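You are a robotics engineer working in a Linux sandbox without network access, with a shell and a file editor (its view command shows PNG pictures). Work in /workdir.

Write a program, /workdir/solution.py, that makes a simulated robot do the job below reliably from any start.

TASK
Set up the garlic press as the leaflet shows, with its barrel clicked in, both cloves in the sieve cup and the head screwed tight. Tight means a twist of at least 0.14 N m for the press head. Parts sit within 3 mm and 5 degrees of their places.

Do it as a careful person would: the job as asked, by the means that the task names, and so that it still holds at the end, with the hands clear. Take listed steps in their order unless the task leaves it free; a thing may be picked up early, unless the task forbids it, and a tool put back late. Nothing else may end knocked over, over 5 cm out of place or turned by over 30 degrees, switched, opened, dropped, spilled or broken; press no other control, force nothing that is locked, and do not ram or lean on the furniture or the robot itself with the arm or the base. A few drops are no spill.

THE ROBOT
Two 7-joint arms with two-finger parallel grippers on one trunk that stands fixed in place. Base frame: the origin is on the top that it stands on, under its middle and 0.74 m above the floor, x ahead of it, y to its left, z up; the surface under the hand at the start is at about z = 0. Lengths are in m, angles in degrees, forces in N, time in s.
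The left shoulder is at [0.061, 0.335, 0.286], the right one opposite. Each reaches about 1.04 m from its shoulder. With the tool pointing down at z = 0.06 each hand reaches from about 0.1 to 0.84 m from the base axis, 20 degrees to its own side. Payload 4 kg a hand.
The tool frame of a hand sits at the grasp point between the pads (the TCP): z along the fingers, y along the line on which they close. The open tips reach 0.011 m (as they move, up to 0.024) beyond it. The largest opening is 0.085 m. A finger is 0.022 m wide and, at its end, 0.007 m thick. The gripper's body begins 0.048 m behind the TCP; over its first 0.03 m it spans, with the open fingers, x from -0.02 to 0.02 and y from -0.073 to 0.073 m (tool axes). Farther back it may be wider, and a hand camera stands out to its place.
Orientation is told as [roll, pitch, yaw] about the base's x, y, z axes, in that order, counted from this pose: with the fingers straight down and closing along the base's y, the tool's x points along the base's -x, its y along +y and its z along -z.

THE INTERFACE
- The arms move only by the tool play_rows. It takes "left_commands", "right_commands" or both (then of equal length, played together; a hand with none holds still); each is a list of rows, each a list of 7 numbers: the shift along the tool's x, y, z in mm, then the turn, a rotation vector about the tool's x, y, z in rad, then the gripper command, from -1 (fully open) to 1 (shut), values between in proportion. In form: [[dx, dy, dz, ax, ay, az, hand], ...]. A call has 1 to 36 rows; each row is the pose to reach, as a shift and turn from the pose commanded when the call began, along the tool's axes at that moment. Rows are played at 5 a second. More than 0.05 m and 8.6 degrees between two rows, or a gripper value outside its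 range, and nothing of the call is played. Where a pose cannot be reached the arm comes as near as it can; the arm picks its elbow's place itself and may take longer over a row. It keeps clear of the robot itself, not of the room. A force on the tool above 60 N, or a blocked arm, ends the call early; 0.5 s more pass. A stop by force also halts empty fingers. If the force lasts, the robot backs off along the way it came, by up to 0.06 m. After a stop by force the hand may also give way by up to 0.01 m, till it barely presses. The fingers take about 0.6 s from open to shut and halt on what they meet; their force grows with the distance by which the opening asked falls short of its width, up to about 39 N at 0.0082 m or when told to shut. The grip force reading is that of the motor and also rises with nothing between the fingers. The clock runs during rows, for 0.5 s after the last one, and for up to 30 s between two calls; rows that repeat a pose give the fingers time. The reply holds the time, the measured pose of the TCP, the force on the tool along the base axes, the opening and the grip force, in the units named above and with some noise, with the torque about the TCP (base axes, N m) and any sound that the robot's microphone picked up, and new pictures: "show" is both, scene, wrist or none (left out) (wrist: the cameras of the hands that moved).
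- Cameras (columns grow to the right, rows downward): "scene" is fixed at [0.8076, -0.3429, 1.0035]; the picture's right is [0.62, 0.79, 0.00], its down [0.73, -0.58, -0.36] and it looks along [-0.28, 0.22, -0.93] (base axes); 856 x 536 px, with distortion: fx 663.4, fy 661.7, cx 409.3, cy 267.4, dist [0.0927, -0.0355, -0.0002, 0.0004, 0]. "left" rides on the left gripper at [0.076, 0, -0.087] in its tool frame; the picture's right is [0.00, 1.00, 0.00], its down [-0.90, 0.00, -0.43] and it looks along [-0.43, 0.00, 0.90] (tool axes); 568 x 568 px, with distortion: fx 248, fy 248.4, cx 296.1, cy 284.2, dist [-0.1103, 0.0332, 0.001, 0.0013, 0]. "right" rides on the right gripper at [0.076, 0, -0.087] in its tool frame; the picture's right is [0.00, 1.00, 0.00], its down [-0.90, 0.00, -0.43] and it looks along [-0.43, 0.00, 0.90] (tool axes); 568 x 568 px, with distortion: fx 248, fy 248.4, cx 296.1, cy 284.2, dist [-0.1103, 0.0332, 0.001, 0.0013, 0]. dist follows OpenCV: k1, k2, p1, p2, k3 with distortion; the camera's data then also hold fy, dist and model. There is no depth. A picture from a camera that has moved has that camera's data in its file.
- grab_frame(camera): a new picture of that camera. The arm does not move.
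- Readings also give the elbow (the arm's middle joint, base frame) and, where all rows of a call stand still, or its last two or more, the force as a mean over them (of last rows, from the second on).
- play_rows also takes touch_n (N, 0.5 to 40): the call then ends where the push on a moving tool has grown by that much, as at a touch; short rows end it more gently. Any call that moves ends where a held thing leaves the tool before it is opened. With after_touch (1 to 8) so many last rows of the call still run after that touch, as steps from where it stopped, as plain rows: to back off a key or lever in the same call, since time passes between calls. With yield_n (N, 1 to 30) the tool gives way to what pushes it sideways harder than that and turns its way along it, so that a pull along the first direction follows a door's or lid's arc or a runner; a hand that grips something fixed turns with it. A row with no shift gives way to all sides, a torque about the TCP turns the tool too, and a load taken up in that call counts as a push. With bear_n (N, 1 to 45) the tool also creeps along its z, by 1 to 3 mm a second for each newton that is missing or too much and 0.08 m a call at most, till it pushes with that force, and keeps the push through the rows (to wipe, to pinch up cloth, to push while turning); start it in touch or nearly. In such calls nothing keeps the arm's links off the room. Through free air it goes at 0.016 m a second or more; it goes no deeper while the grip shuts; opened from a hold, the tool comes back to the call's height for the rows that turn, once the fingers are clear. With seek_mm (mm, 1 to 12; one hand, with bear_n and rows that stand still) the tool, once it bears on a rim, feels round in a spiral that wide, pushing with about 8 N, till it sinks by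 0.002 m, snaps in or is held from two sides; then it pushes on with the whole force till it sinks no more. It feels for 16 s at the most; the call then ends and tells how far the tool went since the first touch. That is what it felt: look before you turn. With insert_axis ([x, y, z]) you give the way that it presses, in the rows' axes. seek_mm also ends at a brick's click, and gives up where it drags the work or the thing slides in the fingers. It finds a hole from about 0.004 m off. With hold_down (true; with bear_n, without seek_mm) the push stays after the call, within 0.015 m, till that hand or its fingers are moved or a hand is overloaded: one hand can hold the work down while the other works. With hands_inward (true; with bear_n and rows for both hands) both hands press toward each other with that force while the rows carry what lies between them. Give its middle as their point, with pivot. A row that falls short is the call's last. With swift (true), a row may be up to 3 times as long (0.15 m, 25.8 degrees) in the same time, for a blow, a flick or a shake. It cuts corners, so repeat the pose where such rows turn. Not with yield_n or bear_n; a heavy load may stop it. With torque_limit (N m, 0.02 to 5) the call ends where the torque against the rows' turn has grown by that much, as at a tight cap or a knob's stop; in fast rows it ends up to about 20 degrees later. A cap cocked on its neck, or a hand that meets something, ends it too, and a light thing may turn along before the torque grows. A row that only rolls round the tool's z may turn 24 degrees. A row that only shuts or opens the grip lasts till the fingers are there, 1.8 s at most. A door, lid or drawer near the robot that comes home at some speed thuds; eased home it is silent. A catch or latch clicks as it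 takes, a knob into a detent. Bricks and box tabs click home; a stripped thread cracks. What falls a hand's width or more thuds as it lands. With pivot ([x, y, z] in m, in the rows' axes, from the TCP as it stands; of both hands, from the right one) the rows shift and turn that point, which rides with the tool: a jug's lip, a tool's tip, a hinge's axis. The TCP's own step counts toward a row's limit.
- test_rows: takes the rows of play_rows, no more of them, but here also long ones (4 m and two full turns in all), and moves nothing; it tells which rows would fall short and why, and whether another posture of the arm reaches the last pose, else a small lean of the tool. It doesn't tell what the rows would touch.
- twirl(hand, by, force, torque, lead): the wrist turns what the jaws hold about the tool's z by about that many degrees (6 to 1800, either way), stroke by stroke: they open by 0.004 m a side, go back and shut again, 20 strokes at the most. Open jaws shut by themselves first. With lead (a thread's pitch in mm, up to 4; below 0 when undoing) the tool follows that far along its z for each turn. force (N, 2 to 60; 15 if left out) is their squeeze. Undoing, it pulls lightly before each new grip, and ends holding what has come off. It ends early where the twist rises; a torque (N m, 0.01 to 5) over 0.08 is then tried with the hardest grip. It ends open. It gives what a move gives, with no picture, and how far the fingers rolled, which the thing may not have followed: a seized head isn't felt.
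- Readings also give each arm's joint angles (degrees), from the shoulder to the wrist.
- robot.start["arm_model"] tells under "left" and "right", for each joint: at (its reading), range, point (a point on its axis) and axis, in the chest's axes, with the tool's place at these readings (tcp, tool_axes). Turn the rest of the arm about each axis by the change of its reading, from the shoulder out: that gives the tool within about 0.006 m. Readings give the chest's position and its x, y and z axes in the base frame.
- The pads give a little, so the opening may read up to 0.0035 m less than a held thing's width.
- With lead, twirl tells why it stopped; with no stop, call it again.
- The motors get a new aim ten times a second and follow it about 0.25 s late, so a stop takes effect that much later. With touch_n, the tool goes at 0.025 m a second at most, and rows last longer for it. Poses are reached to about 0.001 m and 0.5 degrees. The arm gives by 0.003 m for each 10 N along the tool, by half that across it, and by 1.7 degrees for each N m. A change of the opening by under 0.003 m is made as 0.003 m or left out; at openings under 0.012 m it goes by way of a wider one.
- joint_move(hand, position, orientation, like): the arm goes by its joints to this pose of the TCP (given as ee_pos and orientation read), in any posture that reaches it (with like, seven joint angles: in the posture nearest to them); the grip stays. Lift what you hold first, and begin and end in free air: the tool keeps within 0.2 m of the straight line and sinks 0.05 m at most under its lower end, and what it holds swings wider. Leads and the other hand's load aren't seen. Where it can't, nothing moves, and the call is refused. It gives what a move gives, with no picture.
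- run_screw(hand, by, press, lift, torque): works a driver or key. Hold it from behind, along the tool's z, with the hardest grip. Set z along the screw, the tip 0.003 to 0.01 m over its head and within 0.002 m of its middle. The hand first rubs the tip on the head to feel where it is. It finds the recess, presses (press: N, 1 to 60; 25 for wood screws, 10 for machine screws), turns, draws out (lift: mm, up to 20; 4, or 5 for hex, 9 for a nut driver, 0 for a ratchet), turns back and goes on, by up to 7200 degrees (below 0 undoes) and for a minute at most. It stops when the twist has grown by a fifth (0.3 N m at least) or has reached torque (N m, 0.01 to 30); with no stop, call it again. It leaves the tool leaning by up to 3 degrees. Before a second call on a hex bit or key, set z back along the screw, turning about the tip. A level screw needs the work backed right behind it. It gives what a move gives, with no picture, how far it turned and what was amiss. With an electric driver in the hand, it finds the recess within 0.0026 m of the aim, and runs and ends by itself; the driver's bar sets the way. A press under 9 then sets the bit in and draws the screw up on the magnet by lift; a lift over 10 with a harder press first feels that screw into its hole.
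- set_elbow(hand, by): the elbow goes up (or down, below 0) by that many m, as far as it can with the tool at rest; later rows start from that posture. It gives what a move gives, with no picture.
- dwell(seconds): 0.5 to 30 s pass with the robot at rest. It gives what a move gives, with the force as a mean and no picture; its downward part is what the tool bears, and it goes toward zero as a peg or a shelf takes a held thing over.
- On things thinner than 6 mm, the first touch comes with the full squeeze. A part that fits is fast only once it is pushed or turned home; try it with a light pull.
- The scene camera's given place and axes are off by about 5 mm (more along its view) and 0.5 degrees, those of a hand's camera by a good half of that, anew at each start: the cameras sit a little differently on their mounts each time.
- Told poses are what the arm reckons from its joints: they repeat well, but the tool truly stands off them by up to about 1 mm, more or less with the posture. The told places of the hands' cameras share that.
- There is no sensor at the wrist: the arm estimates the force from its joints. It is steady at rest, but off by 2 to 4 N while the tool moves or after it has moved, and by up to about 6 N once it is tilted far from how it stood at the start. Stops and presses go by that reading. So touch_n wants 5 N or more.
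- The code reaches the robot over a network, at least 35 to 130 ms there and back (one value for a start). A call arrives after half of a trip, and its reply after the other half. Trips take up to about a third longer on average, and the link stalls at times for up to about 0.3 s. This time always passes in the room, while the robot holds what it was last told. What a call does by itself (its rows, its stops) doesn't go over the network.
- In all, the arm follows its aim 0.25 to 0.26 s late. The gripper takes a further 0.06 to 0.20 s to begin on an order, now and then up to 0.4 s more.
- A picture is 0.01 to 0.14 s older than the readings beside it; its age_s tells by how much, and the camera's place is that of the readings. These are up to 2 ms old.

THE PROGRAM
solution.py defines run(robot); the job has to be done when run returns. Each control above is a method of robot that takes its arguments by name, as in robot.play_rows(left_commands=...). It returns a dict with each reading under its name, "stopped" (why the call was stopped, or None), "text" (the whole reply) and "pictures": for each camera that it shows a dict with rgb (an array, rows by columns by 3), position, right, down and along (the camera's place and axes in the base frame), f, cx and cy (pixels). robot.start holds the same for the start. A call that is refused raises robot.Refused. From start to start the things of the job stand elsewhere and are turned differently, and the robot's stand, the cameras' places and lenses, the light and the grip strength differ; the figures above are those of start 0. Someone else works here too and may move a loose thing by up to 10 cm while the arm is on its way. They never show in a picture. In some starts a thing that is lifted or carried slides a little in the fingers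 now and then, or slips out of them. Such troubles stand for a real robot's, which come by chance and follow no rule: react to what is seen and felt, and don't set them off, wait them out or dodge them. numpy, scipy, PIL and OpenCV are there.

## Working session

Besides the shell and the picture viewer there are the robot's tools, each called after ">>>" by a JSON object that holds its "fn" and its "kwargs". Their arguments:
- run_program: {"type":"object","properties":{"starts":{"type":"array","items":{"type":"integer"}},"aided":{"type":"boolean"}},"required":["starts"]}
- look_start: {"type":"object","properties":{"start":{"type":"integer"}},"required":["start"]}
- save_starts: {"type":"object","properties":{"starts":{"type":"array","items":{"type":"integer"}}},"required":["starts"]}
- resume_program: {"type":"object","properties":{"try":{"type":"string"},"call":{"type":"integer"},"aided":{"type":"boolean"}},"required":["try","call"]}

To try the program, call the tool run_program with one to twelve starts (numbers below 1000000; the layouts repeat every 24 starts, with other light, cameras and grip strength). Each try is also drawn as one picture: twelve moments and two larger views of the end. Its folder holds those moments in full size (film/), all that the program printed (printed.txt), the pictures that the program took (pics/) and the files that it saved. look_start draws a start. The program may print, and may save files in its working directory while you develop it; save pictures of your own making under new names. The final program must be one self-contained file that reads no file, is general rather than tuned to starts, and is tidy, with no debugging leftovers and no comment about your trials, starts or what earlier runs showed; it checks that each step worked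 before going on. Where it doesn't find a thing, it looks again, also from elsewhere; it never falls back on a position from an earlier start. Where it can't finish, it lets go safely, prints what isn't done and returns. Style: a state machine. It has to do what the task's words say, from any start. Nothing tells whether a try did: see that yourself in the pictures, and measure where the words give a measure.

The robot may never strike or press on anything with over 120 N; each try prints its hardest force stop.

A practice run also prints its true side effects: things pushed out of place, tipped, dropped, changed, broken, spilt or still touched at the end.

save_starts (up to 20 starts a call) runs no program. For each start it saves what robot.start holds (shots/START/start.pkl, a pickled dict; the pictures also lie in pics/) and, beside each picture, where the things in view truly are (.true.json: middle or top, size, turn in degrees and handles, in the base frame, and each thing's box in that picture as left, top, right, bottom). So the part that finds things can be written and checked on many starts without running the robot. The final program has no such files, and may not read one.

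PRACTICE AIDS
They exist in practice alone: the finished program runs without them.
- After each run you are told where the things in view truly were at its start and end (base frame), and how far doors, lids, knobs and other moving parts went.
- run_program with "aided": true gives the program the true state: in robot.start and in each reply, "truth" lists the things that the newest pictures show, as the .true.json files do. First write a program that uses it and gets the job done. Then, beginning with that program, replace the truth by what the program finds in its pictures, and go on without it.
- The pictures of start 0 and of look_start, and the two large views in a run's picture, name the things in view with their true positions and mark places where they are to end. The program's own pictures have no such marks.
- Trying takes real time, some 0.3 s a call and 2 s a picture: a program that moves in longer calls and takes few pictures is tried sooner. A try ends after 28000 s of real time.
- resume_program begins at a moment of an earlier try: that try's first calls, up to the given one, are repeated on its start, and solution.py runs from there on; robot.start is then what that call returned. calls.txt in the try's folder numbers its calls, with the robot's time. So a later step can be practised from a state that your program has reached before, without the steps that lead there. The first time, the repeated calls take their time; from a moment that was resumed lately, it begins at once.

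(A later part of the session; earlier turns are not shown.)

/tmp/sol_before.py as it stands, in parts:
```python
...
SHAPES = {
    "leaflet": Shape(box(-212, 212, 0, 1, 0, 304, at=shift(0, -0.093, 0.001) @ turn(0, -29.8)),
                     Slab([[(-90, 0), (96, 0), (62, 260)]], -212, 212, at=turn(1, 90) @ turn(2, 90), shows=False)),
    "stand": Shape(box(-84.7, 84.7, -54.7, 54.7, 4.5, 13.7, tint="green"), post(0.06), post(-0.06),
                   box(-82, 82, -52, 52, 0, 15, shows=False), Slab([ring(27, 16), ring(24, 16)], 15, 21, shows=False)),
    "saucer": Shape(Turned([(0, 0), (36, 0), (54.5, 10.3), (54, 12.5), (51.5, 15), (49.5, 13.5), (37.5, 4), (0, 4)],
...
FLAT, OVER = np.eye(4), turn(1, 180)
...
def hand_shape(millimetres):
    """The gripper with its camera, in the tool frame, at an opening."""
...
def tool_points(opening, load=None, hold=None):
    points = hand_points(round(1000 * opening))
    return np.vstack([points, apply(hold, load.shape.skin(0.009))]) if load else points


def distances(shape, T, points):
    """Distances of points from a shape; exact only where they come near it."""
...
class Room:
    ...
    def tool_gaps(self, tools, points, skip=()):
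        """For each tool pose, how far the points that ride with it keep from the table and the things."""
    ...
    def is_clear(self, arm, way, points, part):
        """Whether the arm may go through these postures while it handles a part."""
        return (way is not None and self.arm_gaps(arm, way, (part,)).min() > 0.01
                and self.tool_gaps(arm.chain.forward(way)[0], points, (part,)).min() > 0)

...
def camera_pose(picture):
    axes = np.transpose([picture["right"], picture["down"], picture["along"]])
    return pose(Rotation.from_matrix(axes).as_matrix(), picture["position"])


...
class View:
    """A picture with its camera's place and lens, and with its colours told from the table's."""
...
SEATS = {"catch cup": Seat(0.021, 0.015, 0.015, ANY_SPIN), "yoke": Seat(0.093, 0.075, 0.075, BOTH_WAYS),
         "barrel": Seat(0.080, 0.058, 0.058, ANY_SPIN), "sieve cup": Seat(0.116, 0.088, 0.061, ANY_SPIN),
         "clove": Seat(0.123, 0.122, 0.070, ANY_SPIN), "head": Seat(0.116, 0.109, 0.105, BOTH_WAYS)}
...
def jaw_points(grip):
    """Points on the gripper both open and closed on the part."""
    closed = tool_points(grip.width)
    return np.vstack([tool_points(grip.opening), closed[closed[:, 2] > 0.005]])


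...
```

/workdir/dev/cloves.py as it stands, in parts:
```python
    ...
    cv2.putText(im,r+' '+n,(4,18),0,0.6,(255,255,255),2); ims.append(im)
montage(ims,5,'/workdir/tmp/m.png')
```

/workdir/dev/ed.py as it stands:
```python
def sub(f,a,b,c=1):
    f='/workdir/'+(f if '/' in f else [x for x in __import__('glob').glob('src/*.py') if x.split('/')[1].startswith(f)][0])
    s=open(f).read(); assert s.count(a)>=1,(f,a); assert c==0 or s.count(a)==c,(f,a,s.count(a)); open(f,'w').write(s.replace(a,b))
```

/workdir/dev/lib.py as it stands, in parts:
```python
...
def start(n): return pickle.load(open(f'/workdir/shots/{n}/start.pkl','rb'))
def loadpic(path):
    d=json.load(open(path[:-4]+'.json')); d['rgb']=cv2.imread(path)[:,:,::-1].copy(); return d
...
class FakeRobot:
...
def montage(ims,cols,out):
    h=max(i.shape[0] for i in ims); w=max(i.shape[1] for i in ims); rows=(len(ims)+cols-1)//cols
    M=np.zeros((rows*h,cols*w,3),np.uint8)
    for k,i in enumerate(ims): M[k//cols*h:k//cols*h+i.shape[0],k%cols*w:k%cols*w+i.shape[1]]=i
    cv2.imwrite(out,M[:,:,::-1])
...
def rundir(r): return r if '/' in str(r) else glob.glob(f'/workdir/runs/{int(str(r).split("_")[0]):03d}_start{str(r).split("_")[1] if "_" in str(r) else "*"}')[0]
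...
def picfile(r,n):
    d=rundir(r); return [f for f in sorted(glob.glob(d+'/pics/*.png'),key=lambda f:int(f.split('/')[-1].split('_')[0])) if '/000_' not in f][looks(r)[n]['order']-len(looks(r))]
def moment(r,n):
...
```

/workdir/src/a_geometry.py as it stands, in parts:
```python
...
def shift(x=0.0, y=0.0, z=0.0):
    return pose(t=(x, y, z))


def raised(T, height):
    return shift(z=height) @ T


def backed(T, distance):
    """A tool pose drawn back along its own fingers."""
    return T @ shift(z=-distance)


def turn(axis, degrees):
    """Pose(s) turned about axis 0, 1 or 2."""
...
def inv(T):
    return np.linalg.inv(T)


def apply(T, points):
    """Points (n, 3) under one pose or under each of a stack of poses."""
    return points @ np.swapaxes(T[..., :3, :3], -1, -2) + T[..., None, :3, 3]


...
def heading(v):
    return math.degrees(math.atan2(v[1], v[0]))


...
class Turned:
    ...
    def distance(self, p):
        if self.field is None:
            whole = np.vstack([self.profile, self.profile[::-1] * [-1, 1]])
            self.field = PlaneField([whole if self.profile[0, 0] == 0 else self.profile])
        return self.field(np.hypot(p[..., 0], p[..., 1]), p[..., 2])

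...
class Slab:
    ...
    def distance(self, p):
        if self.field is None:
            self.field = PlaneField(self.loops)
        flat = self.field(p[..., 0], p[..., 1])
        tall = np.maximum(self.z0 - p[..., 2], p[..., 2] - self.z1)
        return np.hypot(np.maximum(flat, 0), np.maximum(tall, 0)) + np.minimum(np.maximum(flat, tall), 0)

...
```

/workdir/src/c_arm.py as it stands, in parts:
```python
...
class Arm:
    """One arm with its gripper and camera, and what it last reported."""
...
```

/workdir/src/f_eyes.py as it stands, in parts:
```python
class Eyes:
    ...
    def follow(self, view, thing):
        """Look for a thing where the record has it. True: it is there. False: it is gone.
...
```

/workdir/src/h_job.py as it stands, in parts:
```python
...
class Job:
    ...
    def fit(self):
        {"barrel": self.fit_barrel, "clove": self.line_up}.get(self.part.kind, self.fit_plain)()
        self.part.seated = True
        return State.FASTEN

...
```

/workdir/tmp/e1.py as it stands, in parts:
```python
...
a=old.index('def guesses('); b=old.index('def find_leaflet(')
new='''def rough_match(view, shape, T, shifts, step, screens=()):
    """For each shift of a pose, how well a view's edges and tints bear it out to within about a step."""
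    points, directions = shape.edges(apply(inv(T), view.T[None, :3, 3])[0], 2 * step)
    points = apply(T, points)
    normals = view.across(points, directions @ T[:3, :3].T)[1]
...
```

>>> {"fn": "run_program", "kwargs": {"starts": [181,182,183,184]}}

```text
start 181: the program ran to its end; ended at 432 s after 241 calls; force stops 0; side effects: none; picture: runs/086_start181/film.png
truly, at the start (base frame, m): press stand middle [0.531, -0.232, 0.044], turned 9.0 degrees; steel catch cup middle [0.473, -0.106, 0.016], turned -79.0 degrees; press yoke middle [0.749, -0.098, 0.005], turned 33.0 degrees; steel sieve cup middle [0.705, -0.233, 0.022], turned 144.0 degrees; plump garlic clove middle [0.258, -0.142, 0.011], turned 27.0 degrees; plump garlic clove middle [0.289, -0.121, 0.011], turned 43.0 degrees; brass barrel middle [0.731, -0.318, 0.029], turned 161.0 degrees; press head middle [0.915, -0.098, 0.027], turned 65.0 degrees; leaflet middle [0.6, 0.194, 0.133], turned -10.0 degrees; white saucer middle [0.275, -0.131, 0.008], turned 35.0 degrees
truly, at the end (base frame, m): press stand middle [0.531, -0.232, 0.044], turned 9.0 degrees; steel catch cup middle [0.531, -0.232, 0.031], turned -102.0 degrees; press yoke middle [0.531, -0.232, 0.075], turned 8.0 degrees; steel sieve cup middle [0.532, -0.232, 0.083], turned 141.0 degrees; plump garlic clove middle [0.522, -0.23, 0.07], turned 40.0 degrees; plump garlic clove middle [0.534, -0.24, 0.07], turned 95.0 degrees; brass barrel middle [0.531, -0.232, 0.087], turned -173.0 degrees; press head middle [0.531, -0.232, 0.14], turned -172.0 degrees
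Setback: the catch cup slipped out of the fingers.
The garlic press is set up.

start 182: the program ran to its end; ended at 543 s after 284 calls; force stops 0; side effects: none; picture: runs/086_start182/film.png
truly, at the start (base frame, m): press stand middle [0.7, -0.09, 0.044], turned -76.0 degrees; steel catch cup middle [0.411, -0.194, 0.016], turned 95.0 degrees; press yoke middle [0.456, -0.083, 0.005], turned 167.0 degrees; steel sieve cup middle [0.825, -0.195, 0.022], turned 35.0 degrees; plump garlic clove middle [0.251, -0.101, 0.011], turned -6.0 degrees; plump garlic clove middle [0.289, -0.1, 0.011], turned 10.0 degrees; brass barrel middle [0.496, -0.257, 0.029], turned -1.0 degrees; press head middle [0.784, -0.278, 0.027], turned -145.0 degrees; white saucer middle [0.272, -0.101, 0.008], turned 2.0 degrees; leaflet middle [0.663, 0.204, 0.133], turned 12.0 degrees
truly, at the end (base frame, m): press stand middle [0.7, -0.09, 0.044], turned -76.0 degrees; steel catch cup middle [0.7, -0.09, 0.031], turned 138.0 degrees; press yoke middle [0.7, -0.09, 0.075], turned 104.0 degrees; steel sieve cup middle [0.7, -0.09, 0.083], turned 47.0 degrees; plump garlic clove middle [0.706, -0.096, 0.071], turned 133.0 degrees; plump garlic clove middle [0.692, -0.088, 0.07], turned -21.0 degrees; brass barrel middle [0.7, -0.09, 0.087], turned 42.0 degrees; press head middle [0.7, -0.09, 0.14], turned 105.0 degrees
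Setback: the head isn't seen before the hand.
The garlic press is set up.

start 183: the program ran to its end; ended at 425 s after 238 calls; force stops 0; side effects: none; picture: runs/086_start183/film.png
truly, at the start (base frame, m): press stand middle [0.431, -0.162, 0.044], turned -96.0 degrees; steel catch cup middle [0.557, -0.065, 0.016], turned -16.0 degrees; press yoke middle [0.696, -0.074, 0.005], turned -162.0 degrees; steel sieve cup middle [0.633, -0.18, 0.022], turned -102.0 degrees; plump garlic clove middle [0.262, -0.108, 0.011], turned -1.0 degrees; plump garlic clove middle [0.3, -0.104, 0.011], turned 15.0 degrees; brass barrel middle [0.77, -0.311, 0.029], turned 179.0 degrees; press head middle [0.719, -0.214, 0.027], turned 65.0 degrees; leaflet middle [0.588, 0.213, 0.133], turned -5.0 degrees; white saucer middle [0.282, -0.106, 0.008], turned 6.0 degrees
truly, at the end (base frame, m): press stand middle [0.431, -0.162, 0.044], turned -96.0 degrees; steel catch cup middle [0.43, -0.162, 0.031], turned -52.0 degrees; press yoke middle [0.431, -0.162, 0.075], turned -96.0 degrees; steel sieve cup middle [0.43, -0.163, 0.083], turned -98.0 degrees; plump garlic clove middle [0.433, -0.166, 0.07], turned -62.0 degrees; plump garlic clove middle [0.431, -0.152, 0.078], turned 24.0 degrees; brass barrel middle [0.431, -0.162, 0.087], turned -158.0 degrees; press head middle [0.431, -0.162, 0.14], turned -95.0 degrees
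The garlic press is set up.

start 184: the program ran to its end; ended at 507 s after 272 calls; force stops 0; side effects: none; picture: runs/086_start184/film.png
truly, at the start (base frame, m): press stand middle [0.509, -0.082, 0.044], turned 166.0 degrees; steel catch cup middle [0.374, 0.109, 0.016], turned -28.0 degrees; press yoke middle [0.718, -0.179, 0.005], turned -59.0 degrees; steel sieve cup middle [0.903, -0.106, 0.022], turned 81.0 degrees; plump garlic clove middle [0.244, -0.172, 0.011], turned 27.0 degrees; plump garlic clove middle [0.276, -0.15, 0.011], turned 43.0 degrees; brass barrel middle [0.584, -0.228, 0.029], turned 6.0 degrees; press head middle [0.87, -0.245, 0.027], turned 142.0 degrees; leaflet middle [0.668, 0.187, 0.133], turned -15.0 degrees
truly, at the end (base frame, m): press stand middle [0.509, -0.082, 0.044], turned 166.0 degrees; steel catch cup middle [0.509, -0.082, 0.031], turned -27.0 degrees; press yoke middle [0.509, -0.082, 0.075], turned -14.0 degrees; brass barrel middle [0.509, -0.082, 0.087], turned 44.0 degrees; press head middle [0.509, -0.082, 0.14], turned 166.0 degrees
The garlic press is set up.
```

```bash
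cd /workdir; cat > dev/raw.py <<'EOF'
# raw.py RUN_START from to step -> tmp/m.png : the program's pictures by file number
import sys
from lib import *
fs=sorted(glob.glob(rundir(sys.argv[1])+'/pics/*.png'))
fs=[f for f in fs if int(sys.argv[2])<=int(f.split('/')[-1][:3])<=int(sys.argv[3])][::int(sys.argv[4])]
ims=[]
for f in fs:
    im=cv2.imread(f)[:,:,::-1]
    im=cv2.resize(im if 'scene' in f else im[40:440,96:496],(220,220),interpolation=cv2.INTER_AREA).copy()
    cv2.putText(im,f.split('/')[-1][:5],(4,16),0,0.55,(255,255,0),2); ims.append(im)
print(len(ims)); montage(ims,7,'/workdir/tmp/m.png')
EOF
ls runs/085_start178/pics/*.png | wc -l; ls runs/085_start178/pics/*.png | tail -n 1; dev/py dev/raw.py 85_178 310 500 1
```

```text
98
runs/085_start178/pics/441_left.png
27
```

View /workdir/tmp/m.png

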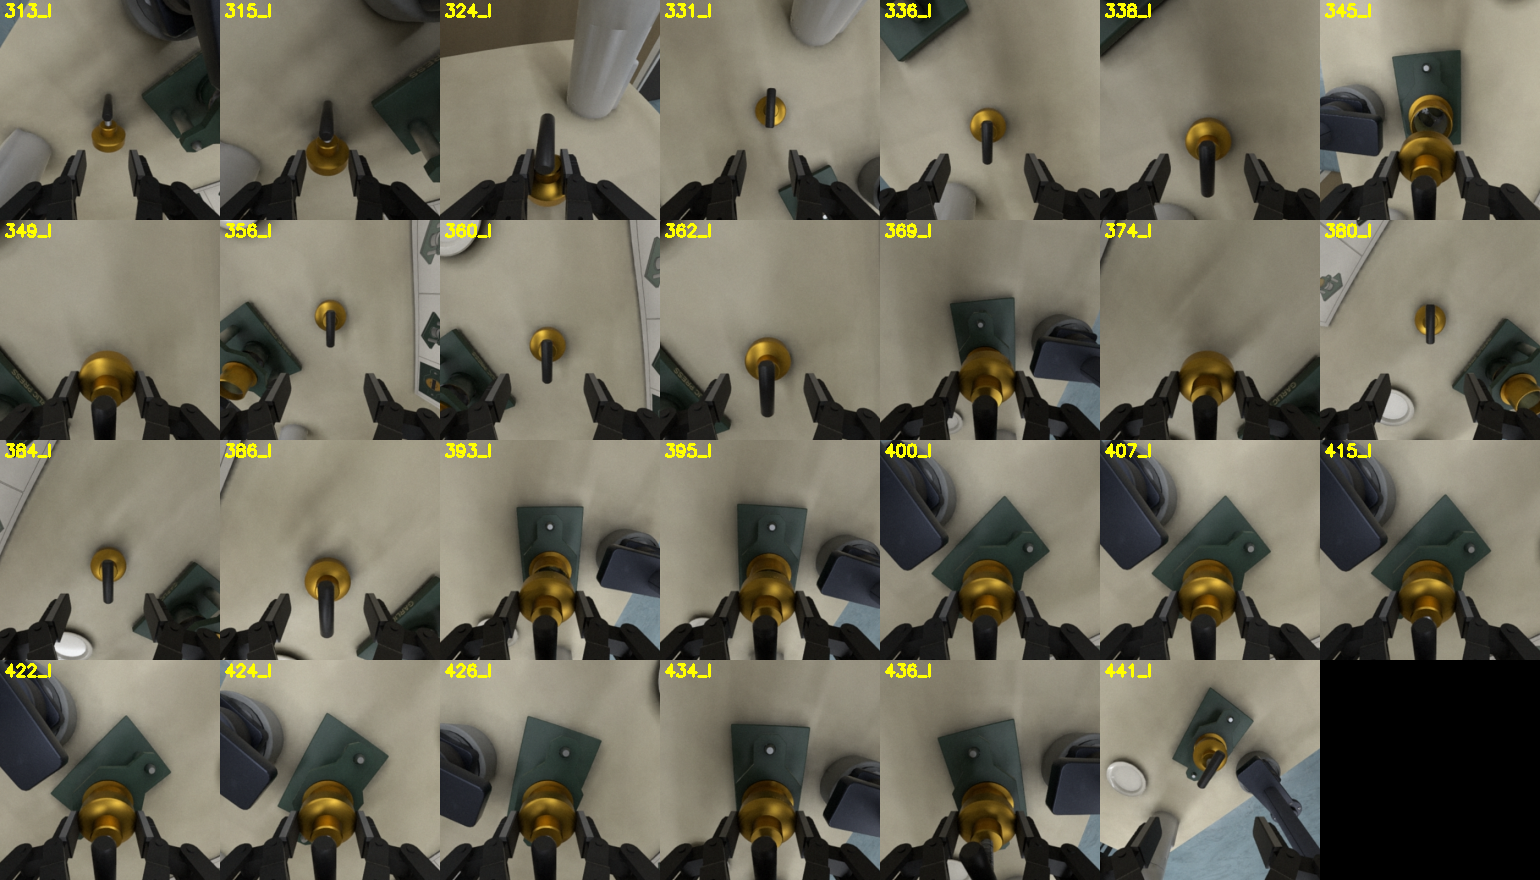

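View /workdir/runs/085_start178/film.png

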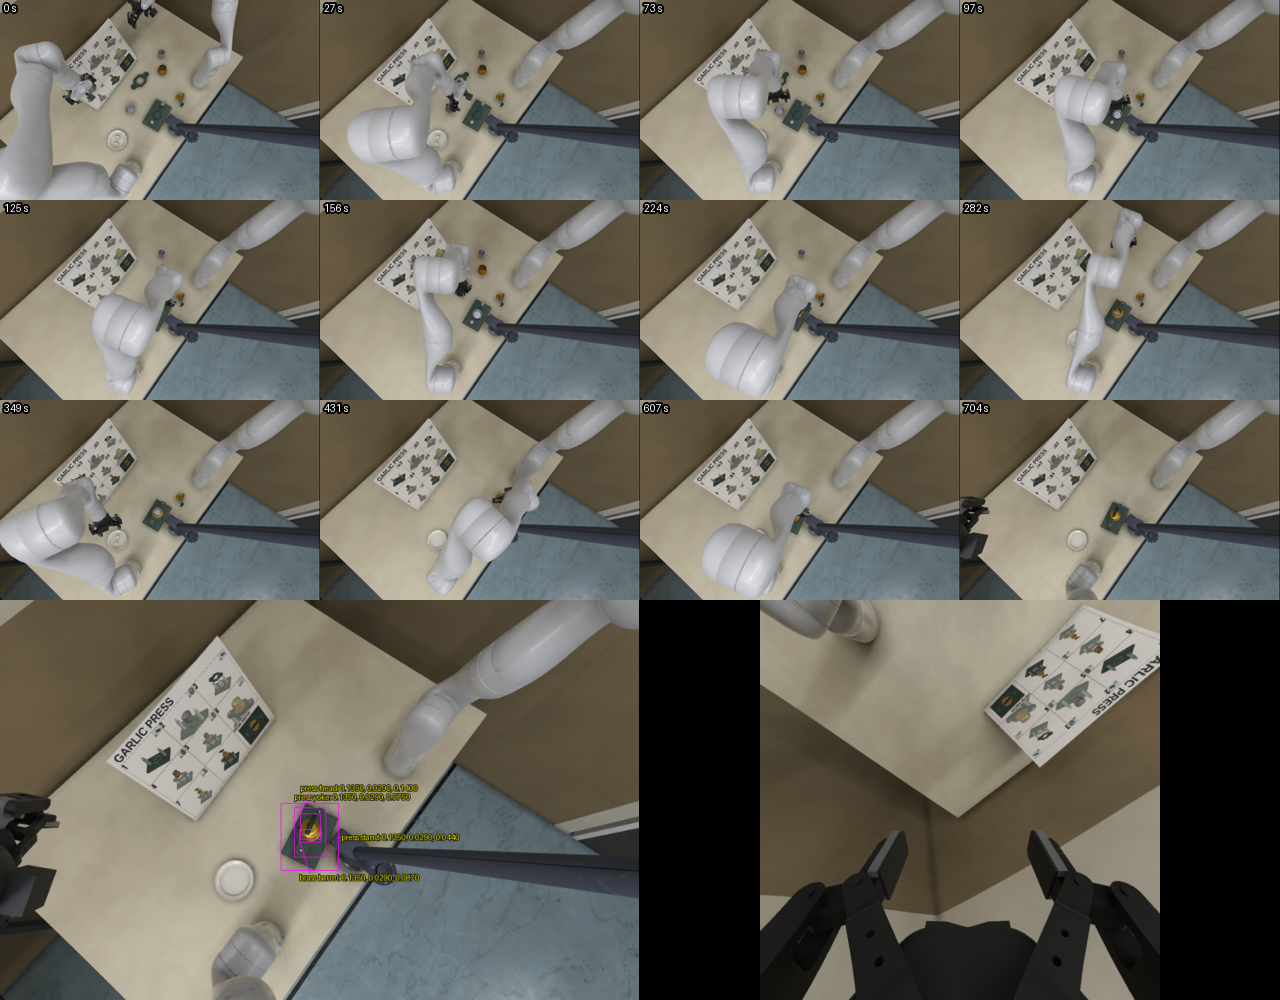

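```bash
cd /workdir && cat > dev/standtrack.py <<'EOF'
import sys
from lib import *
d=rundir('85_178'); S=SHAPES['stand']
cands=[shift(0.135,0.008,0)@turn(2,-82),shift(0.135,0.029,0)@turn(2,-78),shift(0.135,0.018,0)@turn(2,-80)]
st=start(0); a=Arm(FakeRobot(st),'left',None)
for f in sorted(glob.glob(d+'/pics/*.png')):
    n=int(f.split('/')[-1][:3])
    if not 240<=n<=400 or 'scene' in f: continue
    p=loadpic(f); T=camera_pose(p); tool=T@inv(a.mount); v=View(p,T,[(hand_shape(60),tool,0.01)]); v.error=0.01
    try: r=max((fit([v],[(S,FLAT)],c,reach=10)[0] for c in cands),key=lambda r:r.merit)
    except Exception as e: print(n,'err'); continue
    print(n,'tool',np.round(tool[:3,3]*1000).astype(int),'z',np.round(tool[:3,2],2),'| stand',np.round(r.T[:2,3]*1000,1),round(heading(r.T[:3,0]),1),f'm{r.match:.2f} s{r.seen:.2f}')
EOF
dev/py dev/standtrack.py; dev/py dev/raw.py 85_178 255 325 1
```

```text
241 tool [259 264  67] z [-0.39 -0.3  -0.87] | stand [133.8   9.1] -81.9 m0.08 s0.09
250 tool [143   8 169] z [-0.49 -0.06 -0.87] | stand [133.8  10.4] -82.5 m0.50 s1.00
252 tool [144   8 157] z [-0.49 -0.06 -0.87] | stand [134.   10.4] -82.6 m0.53 s1.00
258 tool [ 98  32 175] z [ 0.08 -0.05 -1.  ] | stand [136.2  10.5] -82.5 m0.52 s1.00
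260 tool [240 268 139] z [-0.36  0.21 -0.91] | stand [138.7  12.3] -82.8 m0.78 s0.20
265 tool [271 277 111] z [-0.5   0.03 -0.87] | stand [136.1  12.9] -83.1 m0.61 s0.49
267 tool [245 281  66] z [-0.49 -0.   -0.87] | stand [142.9  20.5] -84.2 m0.72 s0.28
275 tool [143   8 169] z [-0.49 -0.02 -0.87] | stand [134.1  10.6] -82.5 m0.48 s1.00
277 tool [144   9 157] z [-0.5  -0.02 -0.87] | stand [134.1  10.4] -82.5 m0.50 s1.00
284 tool [ 98  32 174] z [ 0.08 -0.05 -1.  ] | stand [136.2  10.8] -82.3 m0.50 s1.00
286 tool [  48 -118  151] z [ 0.06 -0.06 -1.  ] | stand [135.7   9. ] -82.3 m0.48 s0.67
292 tool [  60 -134  129] z [ 0.19 -0.18 -0.97] | stand [137.2   4.5] -82.3 m0.44 s0.60
294 tool [  70 -142   82] z [ 0.19 -0.18 -0.97] | stand [132.9   4.1] -82.5 m0.64 s0.51
296 tool [  70 -144   82] z [ 0.19 -0.18 -0.97] | stand [132.8   3.9] -82.5 m0.65 s0.50
306 tool [ 136 -125  266] z [-0.08 -0.02 -1.  ] | stand [137.2   3.4] -82.3 m0.52 s0.91
309 tool [ 133 -133  151] z [-0.08 -0.02 -1.  ] | stand [136.9   7.2] -82.6 m0.36 s0.55
313 tool [  74 -125  125] z [ 0.23 -0.19 -0.96] | stand [133.4   4.5] -82.3 m0.47 s0.61
315 tool [  86 -136   77] z [ 0.23 -0.19 -0.96] | stand [133.5   4.1] -82.5 m0.69 s0.48
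324 tool [ 185 -185   78] z [-0.22 -0.84 -0.5 ] | stand [135.   8.] -82.0 m0.00 s0.00
331 tool [ 201 -132  144] z [-0.08 -0.33 -0.94] | stand [138.6  26.5] -77.1 m0.89 s0.07
336 tool [ 184 -189  115] z [ 0.    0.01 -1.  ] | stand [134.1  25.6] -77.4 m0.60 s0.39
338 tool [ 183 -190   66] z [ 0.    0.01 -1.  ] | stand [133.9  27. ] -77.4 m0.76 s0.20
345 tool [135   8 167] z [ 0.  0. -1.] | stand [132.9  26.8] -77.6 m0.54 s0.94
349 tool [301  60  60] z [ 0.  0. -1.] | stand [135.7  28.7] -77.7 m0.86 s0.26
356 tool [296  52 167] z [-0.04 -0.17 -0.98] | stand [138.  29.] -77.5 m0.60 s0.63
360 tool [302  58 115] z [ 0.01  0.   -1.  ] | stand [139.   29.4] -77.4 m0.59 s0.50
362 tool [301  59  66] z [ 0.01  0.   -1.  ] | stand [135.2  28.5] -77.6 m0.84 s0.29
369 tool [134   6 167] z [ 0. -0. -1.] | stand [139.   30.1] -77.3 m0.43 s0.86
374 tool [301  60  60] z [ 0. -0. -1.] | stand [127.7  29.6] -77.4 m0.79 s0.16
380 tool [273  91 160] z [ 0.06 -0.07 -1.  ] | stand [132.6  31. ] -77.4 m0.44 s0.50
384 tool [301  58 115] z [ 0. -0. -1.] | stand [131.1  29.9] -77.5 m0.62 s0.41
386 tool [300  58  65] z [ 0.01 -0.   -1.  ] | stand [128.5  28.9] -77.4 m0.79 s0.18
393 tool [139  29 167] z [ 0.   -0.01 -1.  ] | stand [139.4  30. ] -77.4 m0.48 s0.90
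395 tool [137  29 156] z [ 0. -0. -1.] | stand [139.3  30.4] -77.4 m0.48 s0.89
400 tool [136  29 135] z [-0.  0. -1.] | stand [135.5  25. ] -77.4 m0.54 s0.75
16
```

View /workdir/tmp/m.png

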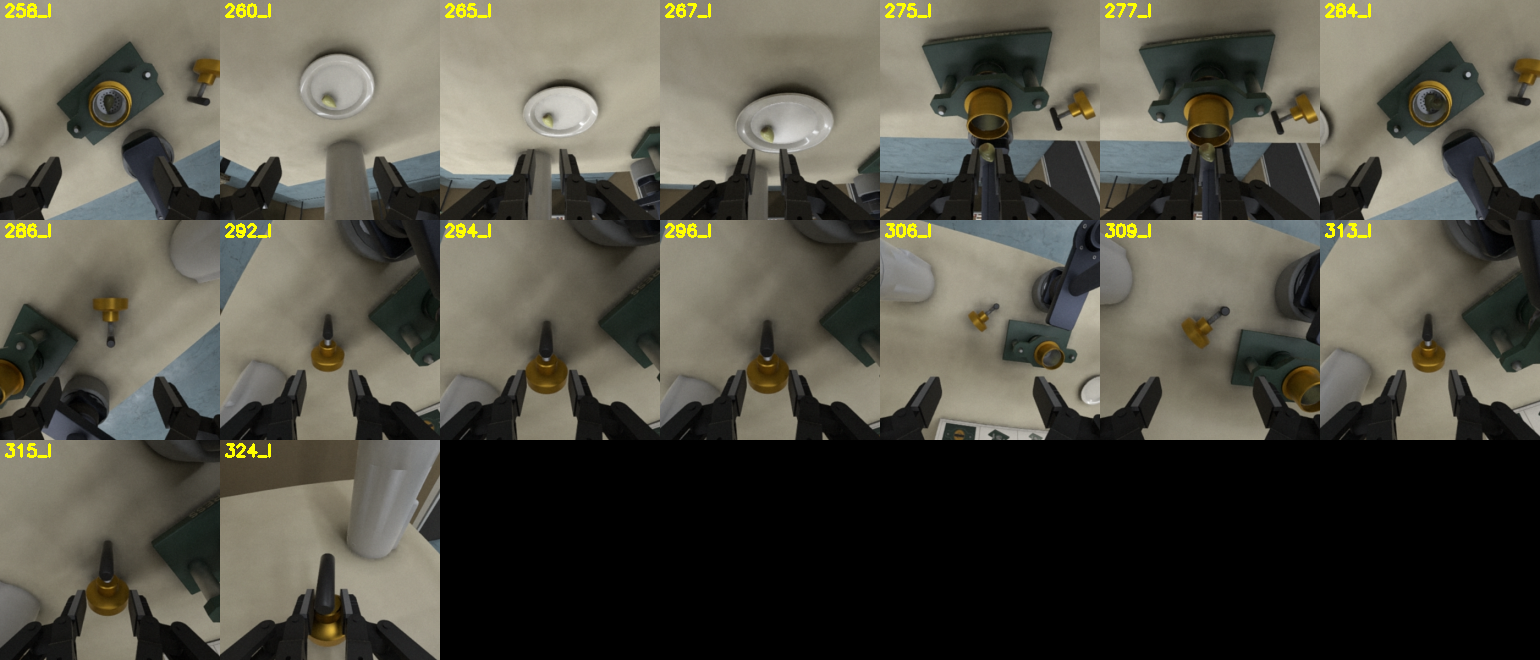

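```bash
cd /workdir && python - <<'EOF'
import glob
calls=[l.split() for l in open('runs/085_start178/calls.txt')]
pics=[f.split('/')[-1] for f in sorted(glob.glob('runs/085_start178/pics/*.png')) if '/000_' not in f]
g=[int(c[0]) for c in calls if c[-1]=='grab_frame']
m=dict(zip(pics,g)); a,b=m['315_left.png'],m['331_left.png']; print(len(pics),len(g),a,m['324_left.png'],b)
print('; '.join(' '.join(c) for c in calls[a-1:b]))
EOF
cat > dev/t_knock.py <<'EOF'
from lib import *
d=rundir('85_178'); st=start(0); a=Arm(FakeRobot(st),'left',None)
tool=camera_pose(loadpic(d+'/pics/324_left.png'))@inv(a.mount)
B=shift(0.135,0.008,0)@turn(2,-82)
for down in (0.03,0.035,0.04):
  out=[]
  for back in np.arange(0,0.061,0.01):
    P=apply(backed(raised(tool,-down),back),tool_points(0.0416))
    out.append([round(1000*float(distances(SHAPES[k],B@shift(z=z),P).min())) for k,z in(('stand',0),('yoke',SEATS['yoke'].home),('barrel',SEATS['barrel'].home))])
  print(down,out)
EOF
dev/py dev/t_knock.py; grep -n "^def hand_shape" -B2 -A 26 src/b_things.py
```

```text
95 95 277 285 292
277 480.1 s grab_frame; 278 481.5 s play_rows; 279 483.4 s play_rows; 280 485.1 s play_rows; 281 486.5 s play_rows; 282 489.3 s joint_move; 283 492.1 s joint_move; 284 494.0 s joint_move; 285 494.1 s grab_frame; 286 496.4 s play_rows; 287 498.0 s play_rows; 288 499.3 s play_rows; 289 500.6 s play_rows; 290 503.8 s joint_move; 291 506.3 s joint_move; 292 506.3 s grab_frame
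0.03 [[26, 20, 38], [21, 12, 37], [15, 7, 37], [10, 4, 37], [5, 5, 37], [6, 5, 33], [8, 9, 28]]
0.035 [[24, 20, 38], [18, 12, 36], [15, 4, 37], [9, 1, 36], [3, 2, 36], [3, 1, 31], [3, 5, 26]]
0.04 [[20, 19, 37], [17, 12, 35], [12, 4, 35], [8, 0, 35], [2, -1, 35], [2, 0, 29], [1, 0, 24]]
57-
58-@lru_cache(None)
59:def hand_shape(millimetres):
60-    """The gripper with its camera, in the tool frame, at an opening."""
61-    half, tip = millimetres / 2, 1000 * finger_reach(millimetres / 1000)
62-    knuckle = 58 + 0.22 * half
63-    across = turn(1, 90) @ turn(2, 90)
64-    solids = [rod(38, -175, -92), box(-20, 20, -43, 43, -95, -65), box(-20, 20, -20, 20, -65, -56),
65-              box(-55, -30, -17, 17, -116, -78), box(30, 76, -46, 46, -162, -138),
66-              box(-13, 13, -22, 22, -25, 2, at=shift(0.076, 0, -0.087) @ turn(1, -25.6))]
67-    for side in (1, -1):
68-        pad = [(half, tip), (half, tip - 38), (half + 14, tip - 38), (half + 13, tip - 18), (half + 7, tip)]
69-        link = [(half - 1, tip - 38), (8, -80), (knuckle, -85), (knuckle + 3, -72), (half + 21, tip - 40)]
70-        for figure, width in ((pad, 11), (link, 19)):
71-            solids.append(Slab([[(side * y, z) for y, z in figure[::side]]], -width, width, at=across))
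72-    return Shape(*solids)
```

```bash
cd /workdir; cat > solution.py <<'EOF'
def run(robot):
    def stand():
        return [(t["centre"], t["yaw"]) for c in ("scene", "left") for t in robot.grab_frame(camera=c)["truth"] if t["name"] == "press stand"]
    print("before", stand())
    for i in range(4):
        r = robot.play_rows(left_commands=[[0, 0, -15, 0, 0, 0, 0.03]] * 2)
        print(15 * (i + 1), r["left_force"], stand())
EOF
sed -n 140,179p src/g_plans.py; sed -n 243,345p src/g_plans.py
```

```text
Place = namedtuple("Place", "cost target hover seats")


class Planner:
    """Chooses an arm and a grip, and where to put a part down if it needs another grip."""

    APPROACH = 0.09
    LIFT = 0.035
    HANDY = np.array([0.4, 0.0, 0.0])       # where both hands work with ease

    def __init__(self, room):
        self.room = room
        self.failed = []        # tool poses at which something went wrong

    def shunned(self, tools):
        """What it costs to set out again for poses like those at which something went wrong."""
        return sum(2 * np.exp(-np.sum(((tools - T) * [1.5, 1.5, 1.5, 15]) ** 2, (-2, -1))) for T in self.failed)

    def picks(self, arm, part, allowed):
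        """For each grip the best way for an arm to take the part with it, the best first."""
        room, tools, costs, used, served = self.room, [], [], [], set()
        for grip in allowed:
            poses = part.T @ turn(2, grip.spins) @ grip.at
            poses = poses[(lean(poses) > 95) & (np.abs(poses[:, 2, 1]) < 0.72)]
            gaps = room.tool_gaps(poses, jaw_points(grip), (part,)) if len(poses) else np.zeros(0)
            for T, clearance in zip(poses[gaps > 0.0005], gaps[gaps > 0.0005]):
                tools.append(T)
                used.append(grip)
                costs.append(grip.cost + ((180 - lean(T)) / 60) ** 2 + 6 * T[2, 1] ** 2 + max(0, 1 - clearance / 0.008)
                             + self.shunned(backed(T, self.APPROACH)))
        for cost, number, q in room.postures(arm, np.array(tools), arm.q, np.array(costs), (part,)) if tools else ():
            T, grip = tools[number], used[number]
            if id(grip) in served:
                continue
            way = arm.chain.follow(q, backed(T, self.APPROACH))
            if (room.is_clear(arm, way, tool_points(grip.opening), part)
                    and room.is_clear(arm, arm.chain.follow(q, raised(T, self.LIFT)), tool_points(grip.width), part)):
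                served.add(id(grip))
                yield Pick(cost, arm, grip, inv(T) @ part.T, way[-1])

        return self.on_table(part, pick, attitudes, standing_grips(part.kind))

    def draws(self, part):
        """Shifts over the table after which a part can be taken properly, the shortest first.
        The yoke trails behind the hook, and may swing round till a corner of its hexagon leads."""
        room, hooked = self.room, part.kind == "yoke"
        inward, rim = self.HANDY - part.middle(), part.shape.skin(0.009)
        then = (seating_grips if hooked else standing_grips if lean(part.T) < 45 else grips)(part.kind)
        for distance in (0.1, 0.13, 0.16, 0.2, 0.25, 0.3):
            for course in heading(inward) + np.array([0, -10, 10, -20, 20, -35, 35, -50, 50, -70, 70, -90, 90]):
                way, swings = turn(2, course)[:3, 0], [0] + [wrap(course - heading(part.T[:3, 0]), 60)] * hooked
                ends = shift(*(distance - 0.018) * way) @ part.T @ turn(2, swings)
                gaps = np.min([room.sliding_gaps(apply(between(part.T, T, 12), rim), part) for T in ends], 0)
                at_first = room.sliding_gaps(apply(part.T, rim), part)
                if (np.linalg.norm(inward - distance * way) < max(np.linalg.norm(inward) + 0.02, 0.25)
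                        and gaps.min() > min(at_first - 0.002, 0.015)
                        and all(self.can_take(part, T, then, hooked) for T in ends)):
                    yield distance * way

    def dragged(self, draws, part, pick):
        """The first of the draws that the arm can make with this hold on the part."""
        arm, tool = pick.arm, part.T @ inv(pick.hold)
        for step in draws:
            end = shift(*step) @ tool
            way = arm.chain.follow(pick.hover, tool, end, backed(end, 0.06))
            if self.room.is_clear(arm, way, jaw_points(pick.grip), part):
                return Place(10 * np.linalg.norm(step), shift(*step) @ part.T, None, False)
        return None

    def outlook(self, arm, point, distance, slant=0, axis=UP, unlike=()):
        """A posture in which the arm's camera sees a point from about that far and at about that
        slant to an axis, with the hand turned unlike in the given poses; and its cost."""
        room, points = self.room, tool_points(arm.opening)
        turns = np.array([turn(2, yaw) @ turn(1, pitch) @ TOOL_DOWN
                          for yaw in ANY_SPIN for pitch in (-10, 5, -25, 20, -40, 35, 50, 65)])
        sight = turn(1, -12)[:3, 2]
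        tools = np.vstack([shift(*point) @ turns @ shift(*(-far * sight - arm.mount[:3, 3]))
                           for far in (distance, distance + 0.06)])
        eyes = (tools @ arm.mount)[:, :3, 3]
        slants = np.degrees(np.arccos(np.minimum(np.abs(unit(eyes - point) @ axis), 1)))
        costs = ((slants - slant) / 25) ** 2 + np.repeat([0, 1], len(turns)) + self.shunned(tools)
        for T in unlike:
            costs += 6 * np.maximum(0, tools[:, :3, 1] @ T[:3, 1])
        screens = [(shape, T, 0.03) for shape, T, _ in room.screens()[:-2]]
        good = np.flatnonzero(room.tool_gaps(tools, points) > 0.025)
        for cost, number, q in room.postures(arm, tools[good], arm.q, costs[good]):
            eye = eyes[good[number]]
            if not hidden(point + 0.07 * unit(eye - point)[None], eye, screens)[0]:
                return cost, q
        return np.inf, None

    def ways(self, part, aside):
        """What can be done with a part, the best first: how its place is found, and the grips for it."""
        if not aside:
            yield self.at_seat, seating_grips(part.kind)
        if not aside and part.kind == "yoke" and part.T[2, 3] < 0.007:
            yield partial(self.dragged, list(islice(self.draws(part), 5))), hooks()
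        yield self.upright, standing_grips(part.kind)
        if lean(part.T) > 45:
            yield self.lying, grips(part.kind)
        if not aside and part.kind != "yoke":
            yield partial(self.dragged, list(islice(self.draws(part), 12))), list(rough_grips(part))

    def plan(self, part, extra, aside=False):
        """The pick and the place: at the seat if that can be done, else upright on a handy spot, else lying
        there, else drawn to where it can be taken. A seated part is only taken hold of, and one that is to go
        `aside` only put on the table. `extra` is each arm's added cost."""
        if part.seated:
            picks = [pick for arm in self.room.arms for pick in self.picks(arm, part, seating_grips(part.kind))]
            return min(picks, key=lambda pick: pick.cost + extra[pick.arm], default=None), None
        for place_for, allowed in self.ways(part, aside):
            best = (np.inf, None, None)
            for arm in sorted(self.room.arms, key=extra.get):
                for pick in islice(self.picks(arm, part, allowed), 8):
                    if pick.cost + extra[arm] + 0.5 > best[0]:
                        break
                    place = place_for(part, pick)
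                    if place and pick.cost + place.cost + extra[arm] < best[0]:
                        best = pick.cost + place.cost + extra[arm], pick, place
            if best[1]:
                return best[1:]
        return None, None

    def hindrance(self, part, extra):
        """The neighbour to put aside for a part that has no plan: one without which it would have one,
        else the nearest."""
        def frees(other):
            now, other.T = other.T, None
            possible = self.plan(part, extra)[0] is not None
            other.T = now
            return possible

        near = {t: np.linalg.norm(t.middle() - part.middle()) for t in self.room.loose()
                if t.kind in SEATS and t.kind != "clove" and t is not part and not t.lost}
        movable = [t for t in sorted(near, key=near.get) if near[t] < 0.3 and self.plan(t, extra, aside=True)[0]]
        return next(filter(frees, movable), movable[0] if movable and near[movable[0]] < 0.2 else None)
```

>>> {"fn": "resume_program", "kwargs": {"try": "085_start178", "call": 288, "aided": true}}

```text
start 178: the program ran to its end; ended at 504 s after 14 calls; force stops 0; side effects: press yoke is still touched; press clove does not stay where it was left; picture: runs/087_start178/film.png
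truly, at the start (base frame, m): press stand middle [0.135, 0.008, 0.044], turned -82.0 degrees; steel catch cup middle [0.283, 0.081, 0.016], turned -130.0 degrees; press yoke middle [0.36, -0.102, 0.005], turned 86.0 degrees; steel sieve cup middle [0.362, -0.329, 0.022], turned 155.0 degrees; plump garlic clove middle [0.216, 0.28, 0.011], turned -65.0 degrees; plump garlic clove middle [0.236, 0.248, 0.011], turned -49.0 degrees; brass barrel middle [0.286, -0.239, 0.029], turned -99.0 degrees; press head middle [0.075, -0.149, 0.027], turned 66.0 degrees; leaflet middle [0.548, 0.005, 0.133], turned -85.0 degrees; white saucer middle [0.227, 0.262, 0.008], turned -58.0 degrees
truly, at the end (base frame, m): press stand middle [0.136, 0.028, 0.044], turned -78.0 degrees; press yoke middle [0.136, 0.028, 0.079], turned 102.0 degrees; steel sieve cup middle [0.135, 0.028, 0.087], turned -148.0 degrees; plump garlic clove middle [0.128, 0.019, 0.08], turned -92.0 degrees; plump garlic clove middle [0.136, 0.029, 0.074], turned -122.0 degrees; brass barrel middle [0.135, 0.028, 0.091], turned -80.0 degrees; press head middle [0.182, -0.189, 0.035], turned 72.0 degrees; leaflet middle [0.548, 0.005, 0.133], turned -85.0 degrees; white saucer middle [0.227, 0.262, 0.008], turned -58.0 degrees
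before [([0.134, 0.008, 0.044], -83.0), ([0.134, 0.008, 0.044], -83.0)]
15 [-0.3, -1.2, 5.0] [([0.134, 0.008, 0.044], -83.0), ([0.134, 0.008, 0.044], -83.0)]
30 [-0.2, -0.8, 4.9] [([0.134, 0.008, 0.044], -83.0), ([0.134, 0.008, 0.044], -83.0)]
45 [-0.3, -10.9, -0.6] [([0.136, 0.015, 0.044], -80.0), ([0.136, 0.015, 0.044], -80.0)]
60 [0.6, -11.2, -0.1] [([0.136, 0.028, 0.044], -78.0), ([0.136, 0.028, 0.044], -78.0)]
```

```bash
cd /workdir && cp tmp/final_v3.py solution.py
```

```text
(no output)
```

```bash
cd /workdir && md5sum solution.py; ls runs/087_start178/pics/*left.png | tail -n 5; cat > dev/t_knock.py <<'EOF'
from lib import *
d=rundir('87_178'); st=start(0); a=Arm(FakeRobot(st),'left',None)
B=shift(0.134,0.008,0)@turn(2,-82.6)
for f in sorted(glob.glob(d+'/pics/*left.png'))[-5:]:
    tool=camera_pose(loadpic(f))@inv(a.mount); H=tool_points(0.0416); P=apply(tool,H); out=[]
    for k,z in(('stand',0),('yoke',SEATS['yoke'].home),('barrel',SEATS['barrel'].home)):
        g=distances(SHAPES[k],B@shift(z=z),P); out.append((k,round(1000*float(g.min()),1),np.round(1000*H[g.argmin()]).tolist()))
    print(f[-12:],np.round(tool[:3,3]*1000,1),out)
EOF
dev/py dev/t_knock.py; python - <<'EOF'
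import cv2,glob,numpy as np
fs=sorted(glob.glob('/workdir/runs/087_start178/pics/*scene.png'))[-4:]
print(fs, cv2.imread(fs[0]).shape)
ims=[cv2.resize(cv2.imread(f),(640,400)) for f in fs[1:3]]
cv2.imwrite('/workdir/tmp/m.png',np.hstack(ims))
EOF
```

```text
917ecd77ce11df207602e089ee7d51b3  solution.py
runs/087_start178/pics/330_left.png
runs/087_start178/pics/333_left.png
runs/087_start178/pics/336_left.png
runs/087_start178/pics/339_left.png
runs/087_start178/pics/342_left.png
330_left.png [ 184.9 -183.3   42.3] [('stand', 6.7, [-60.0, 14.0, -95.0]), ('yoke', 16.6, [-5.0, 43.0, -125.0]), ('barrel', 30.7, [-5.0, 43.0, -170.0])]
333_left.png [ 187.7 -169.9   47.8] [('stand', 7.0, [-60.0, 14.0, -80.0]), ('yoke', 7.0, [-6.0, 59.0, -90.0]), ('barrel', 30.1, [-5.0, 43.0, -155.0])]
336_left.png [ 191.7 -156.5   52.7] [('stand', 0.6, [-20.0, 69.0, -79.0]), ('yoke', -0.6, [-6.0, 69.0, -79.0]), ('barrel', 30.4, [-5.0, 43.0, -140.0])]
339_left.png [ 197.4 -147.1   57.7] [('stand', 0.0, [-20.0, 69.0, -79.0]), ('yoke', -1.8, [-6.0, 69.0, -79.0]), ('barrel', 31.1, [28.0, 51.0, -140.0])]
342_left.png [ 200.8 -134.    62.6] [('stand', 1.0, [-20.0, 69.0, -68.0]), ('yoke', -1.0, [-12.0, 62.0, -64.0]), ('barrel', 23.2, [-20.0, 59.0, -90.0])]
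['/workdir/runs/087_start178/pics/332_scene.png', '/workdir/runs/087_start178/pics/335_scene.png', '/workdir/runs/087_start178/pics/338_scene.png', '/workdir/runs/087_start178/pics/341_scene.png'] (536, 856, 3)
```

View /workdir/tmp/m.png

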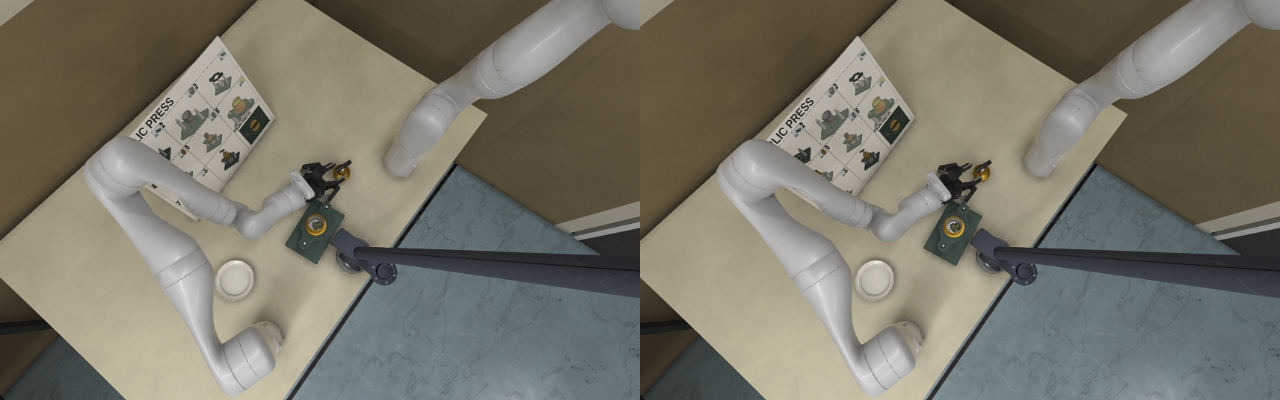

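```bash
cd /workdir && python - <<'EOF'
import sys; sys.path.insert(0,'dev')
from ed import sub
sub('d','''    def tool_gaps(self, tools, points, skip=()):
        """For each tool pose, how far the points that ride with it keep from the table and the things."""''','''    def tool_gaps(self, tools, points, skip=(), margin=0.0):
        """For each tool pose, how far the points that ride with it keep from the table and from
        the things, with a margin round these."""''')
sub('d','shape.distance(local[rows, columns]) - doubt)','shape.distance(local[rows, columns]) - doubt - margin)')
sub('d','def is_clear(self, arm, way, points, part):','def is_clear(self, arm, way, points, part, margin=0.0):')
sub('d','points, (part,)).min() > 0)','points, (part,), margin).min() > 0)')
sub('g','''        gaps = room.tool_gaps(tools, jaw_points(grip), (part,))
        good =''','''        margin = 0.0 if seats else self.ELBOW_ROOM
        gaps = room.tool_gaps(tools, jaw_points(grip), (part,), margin)
        good =''')
sub('g','''            way = arm.chain.follow(q, raised(T, rise))
            if (room.is_clear(arm, way, tool_points(grip.width), part)
                    and room.is_clear(arm, arm.chain.follow(q, backed(T, 0.06)), tool_points(grip.opening), part)
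''','''            way, retreat = arm.chain.follow(q, raised(T, rise)), arm.chain.follow(q, backed(T, 0.06))
            if (room.is_clear(arm, way, tool_points(grip.width), part, margin)
                    and room.is_clear(arm, retreat, tool_points(grip.opening), part, margin)
''')
sub('g','''    LIFT = 0.035
''','''    LIFT = 0.035
    LEEWAY = 0.012      # kept from other things where a part is put down, as it may have slid in the fingers
''')
sub('g','self.ELBOW_ROOM','self.LEEWAY')
EOF
(timeout 560 dev/py dev/t_mc.py 5 5 0 1 2 3 4 5 6 7 8 9 10 11 > tmp/mcA.txt 2>&1 &) ; timeout 560 dev/py dev/t_mc.py 5 5 12 13 14 15 16 17 18 19 20 21 22 23 > tmp/mcB.txt 2>&1; sleep 5; cat tmp/mcA.txt tmp/mcB.txt | grep -cE "^[0-9]+ [0-9]+ ok"; cat tmp/mcA.txt tmp/mcB.txt | grep -vE "^[0-9]+ [0-9]+ ok" | cut -c1-160 | sort | uniq -c | sort -rn | head; cat tmp/mcA.txt tmp/mcB.txt | grep -E "^[0-9]+ [0-9]+ ok" | awk '{print $NF}' | tr -d s | sort -n | tail -n 5
```

```text
114
9
9
12
12
16
```

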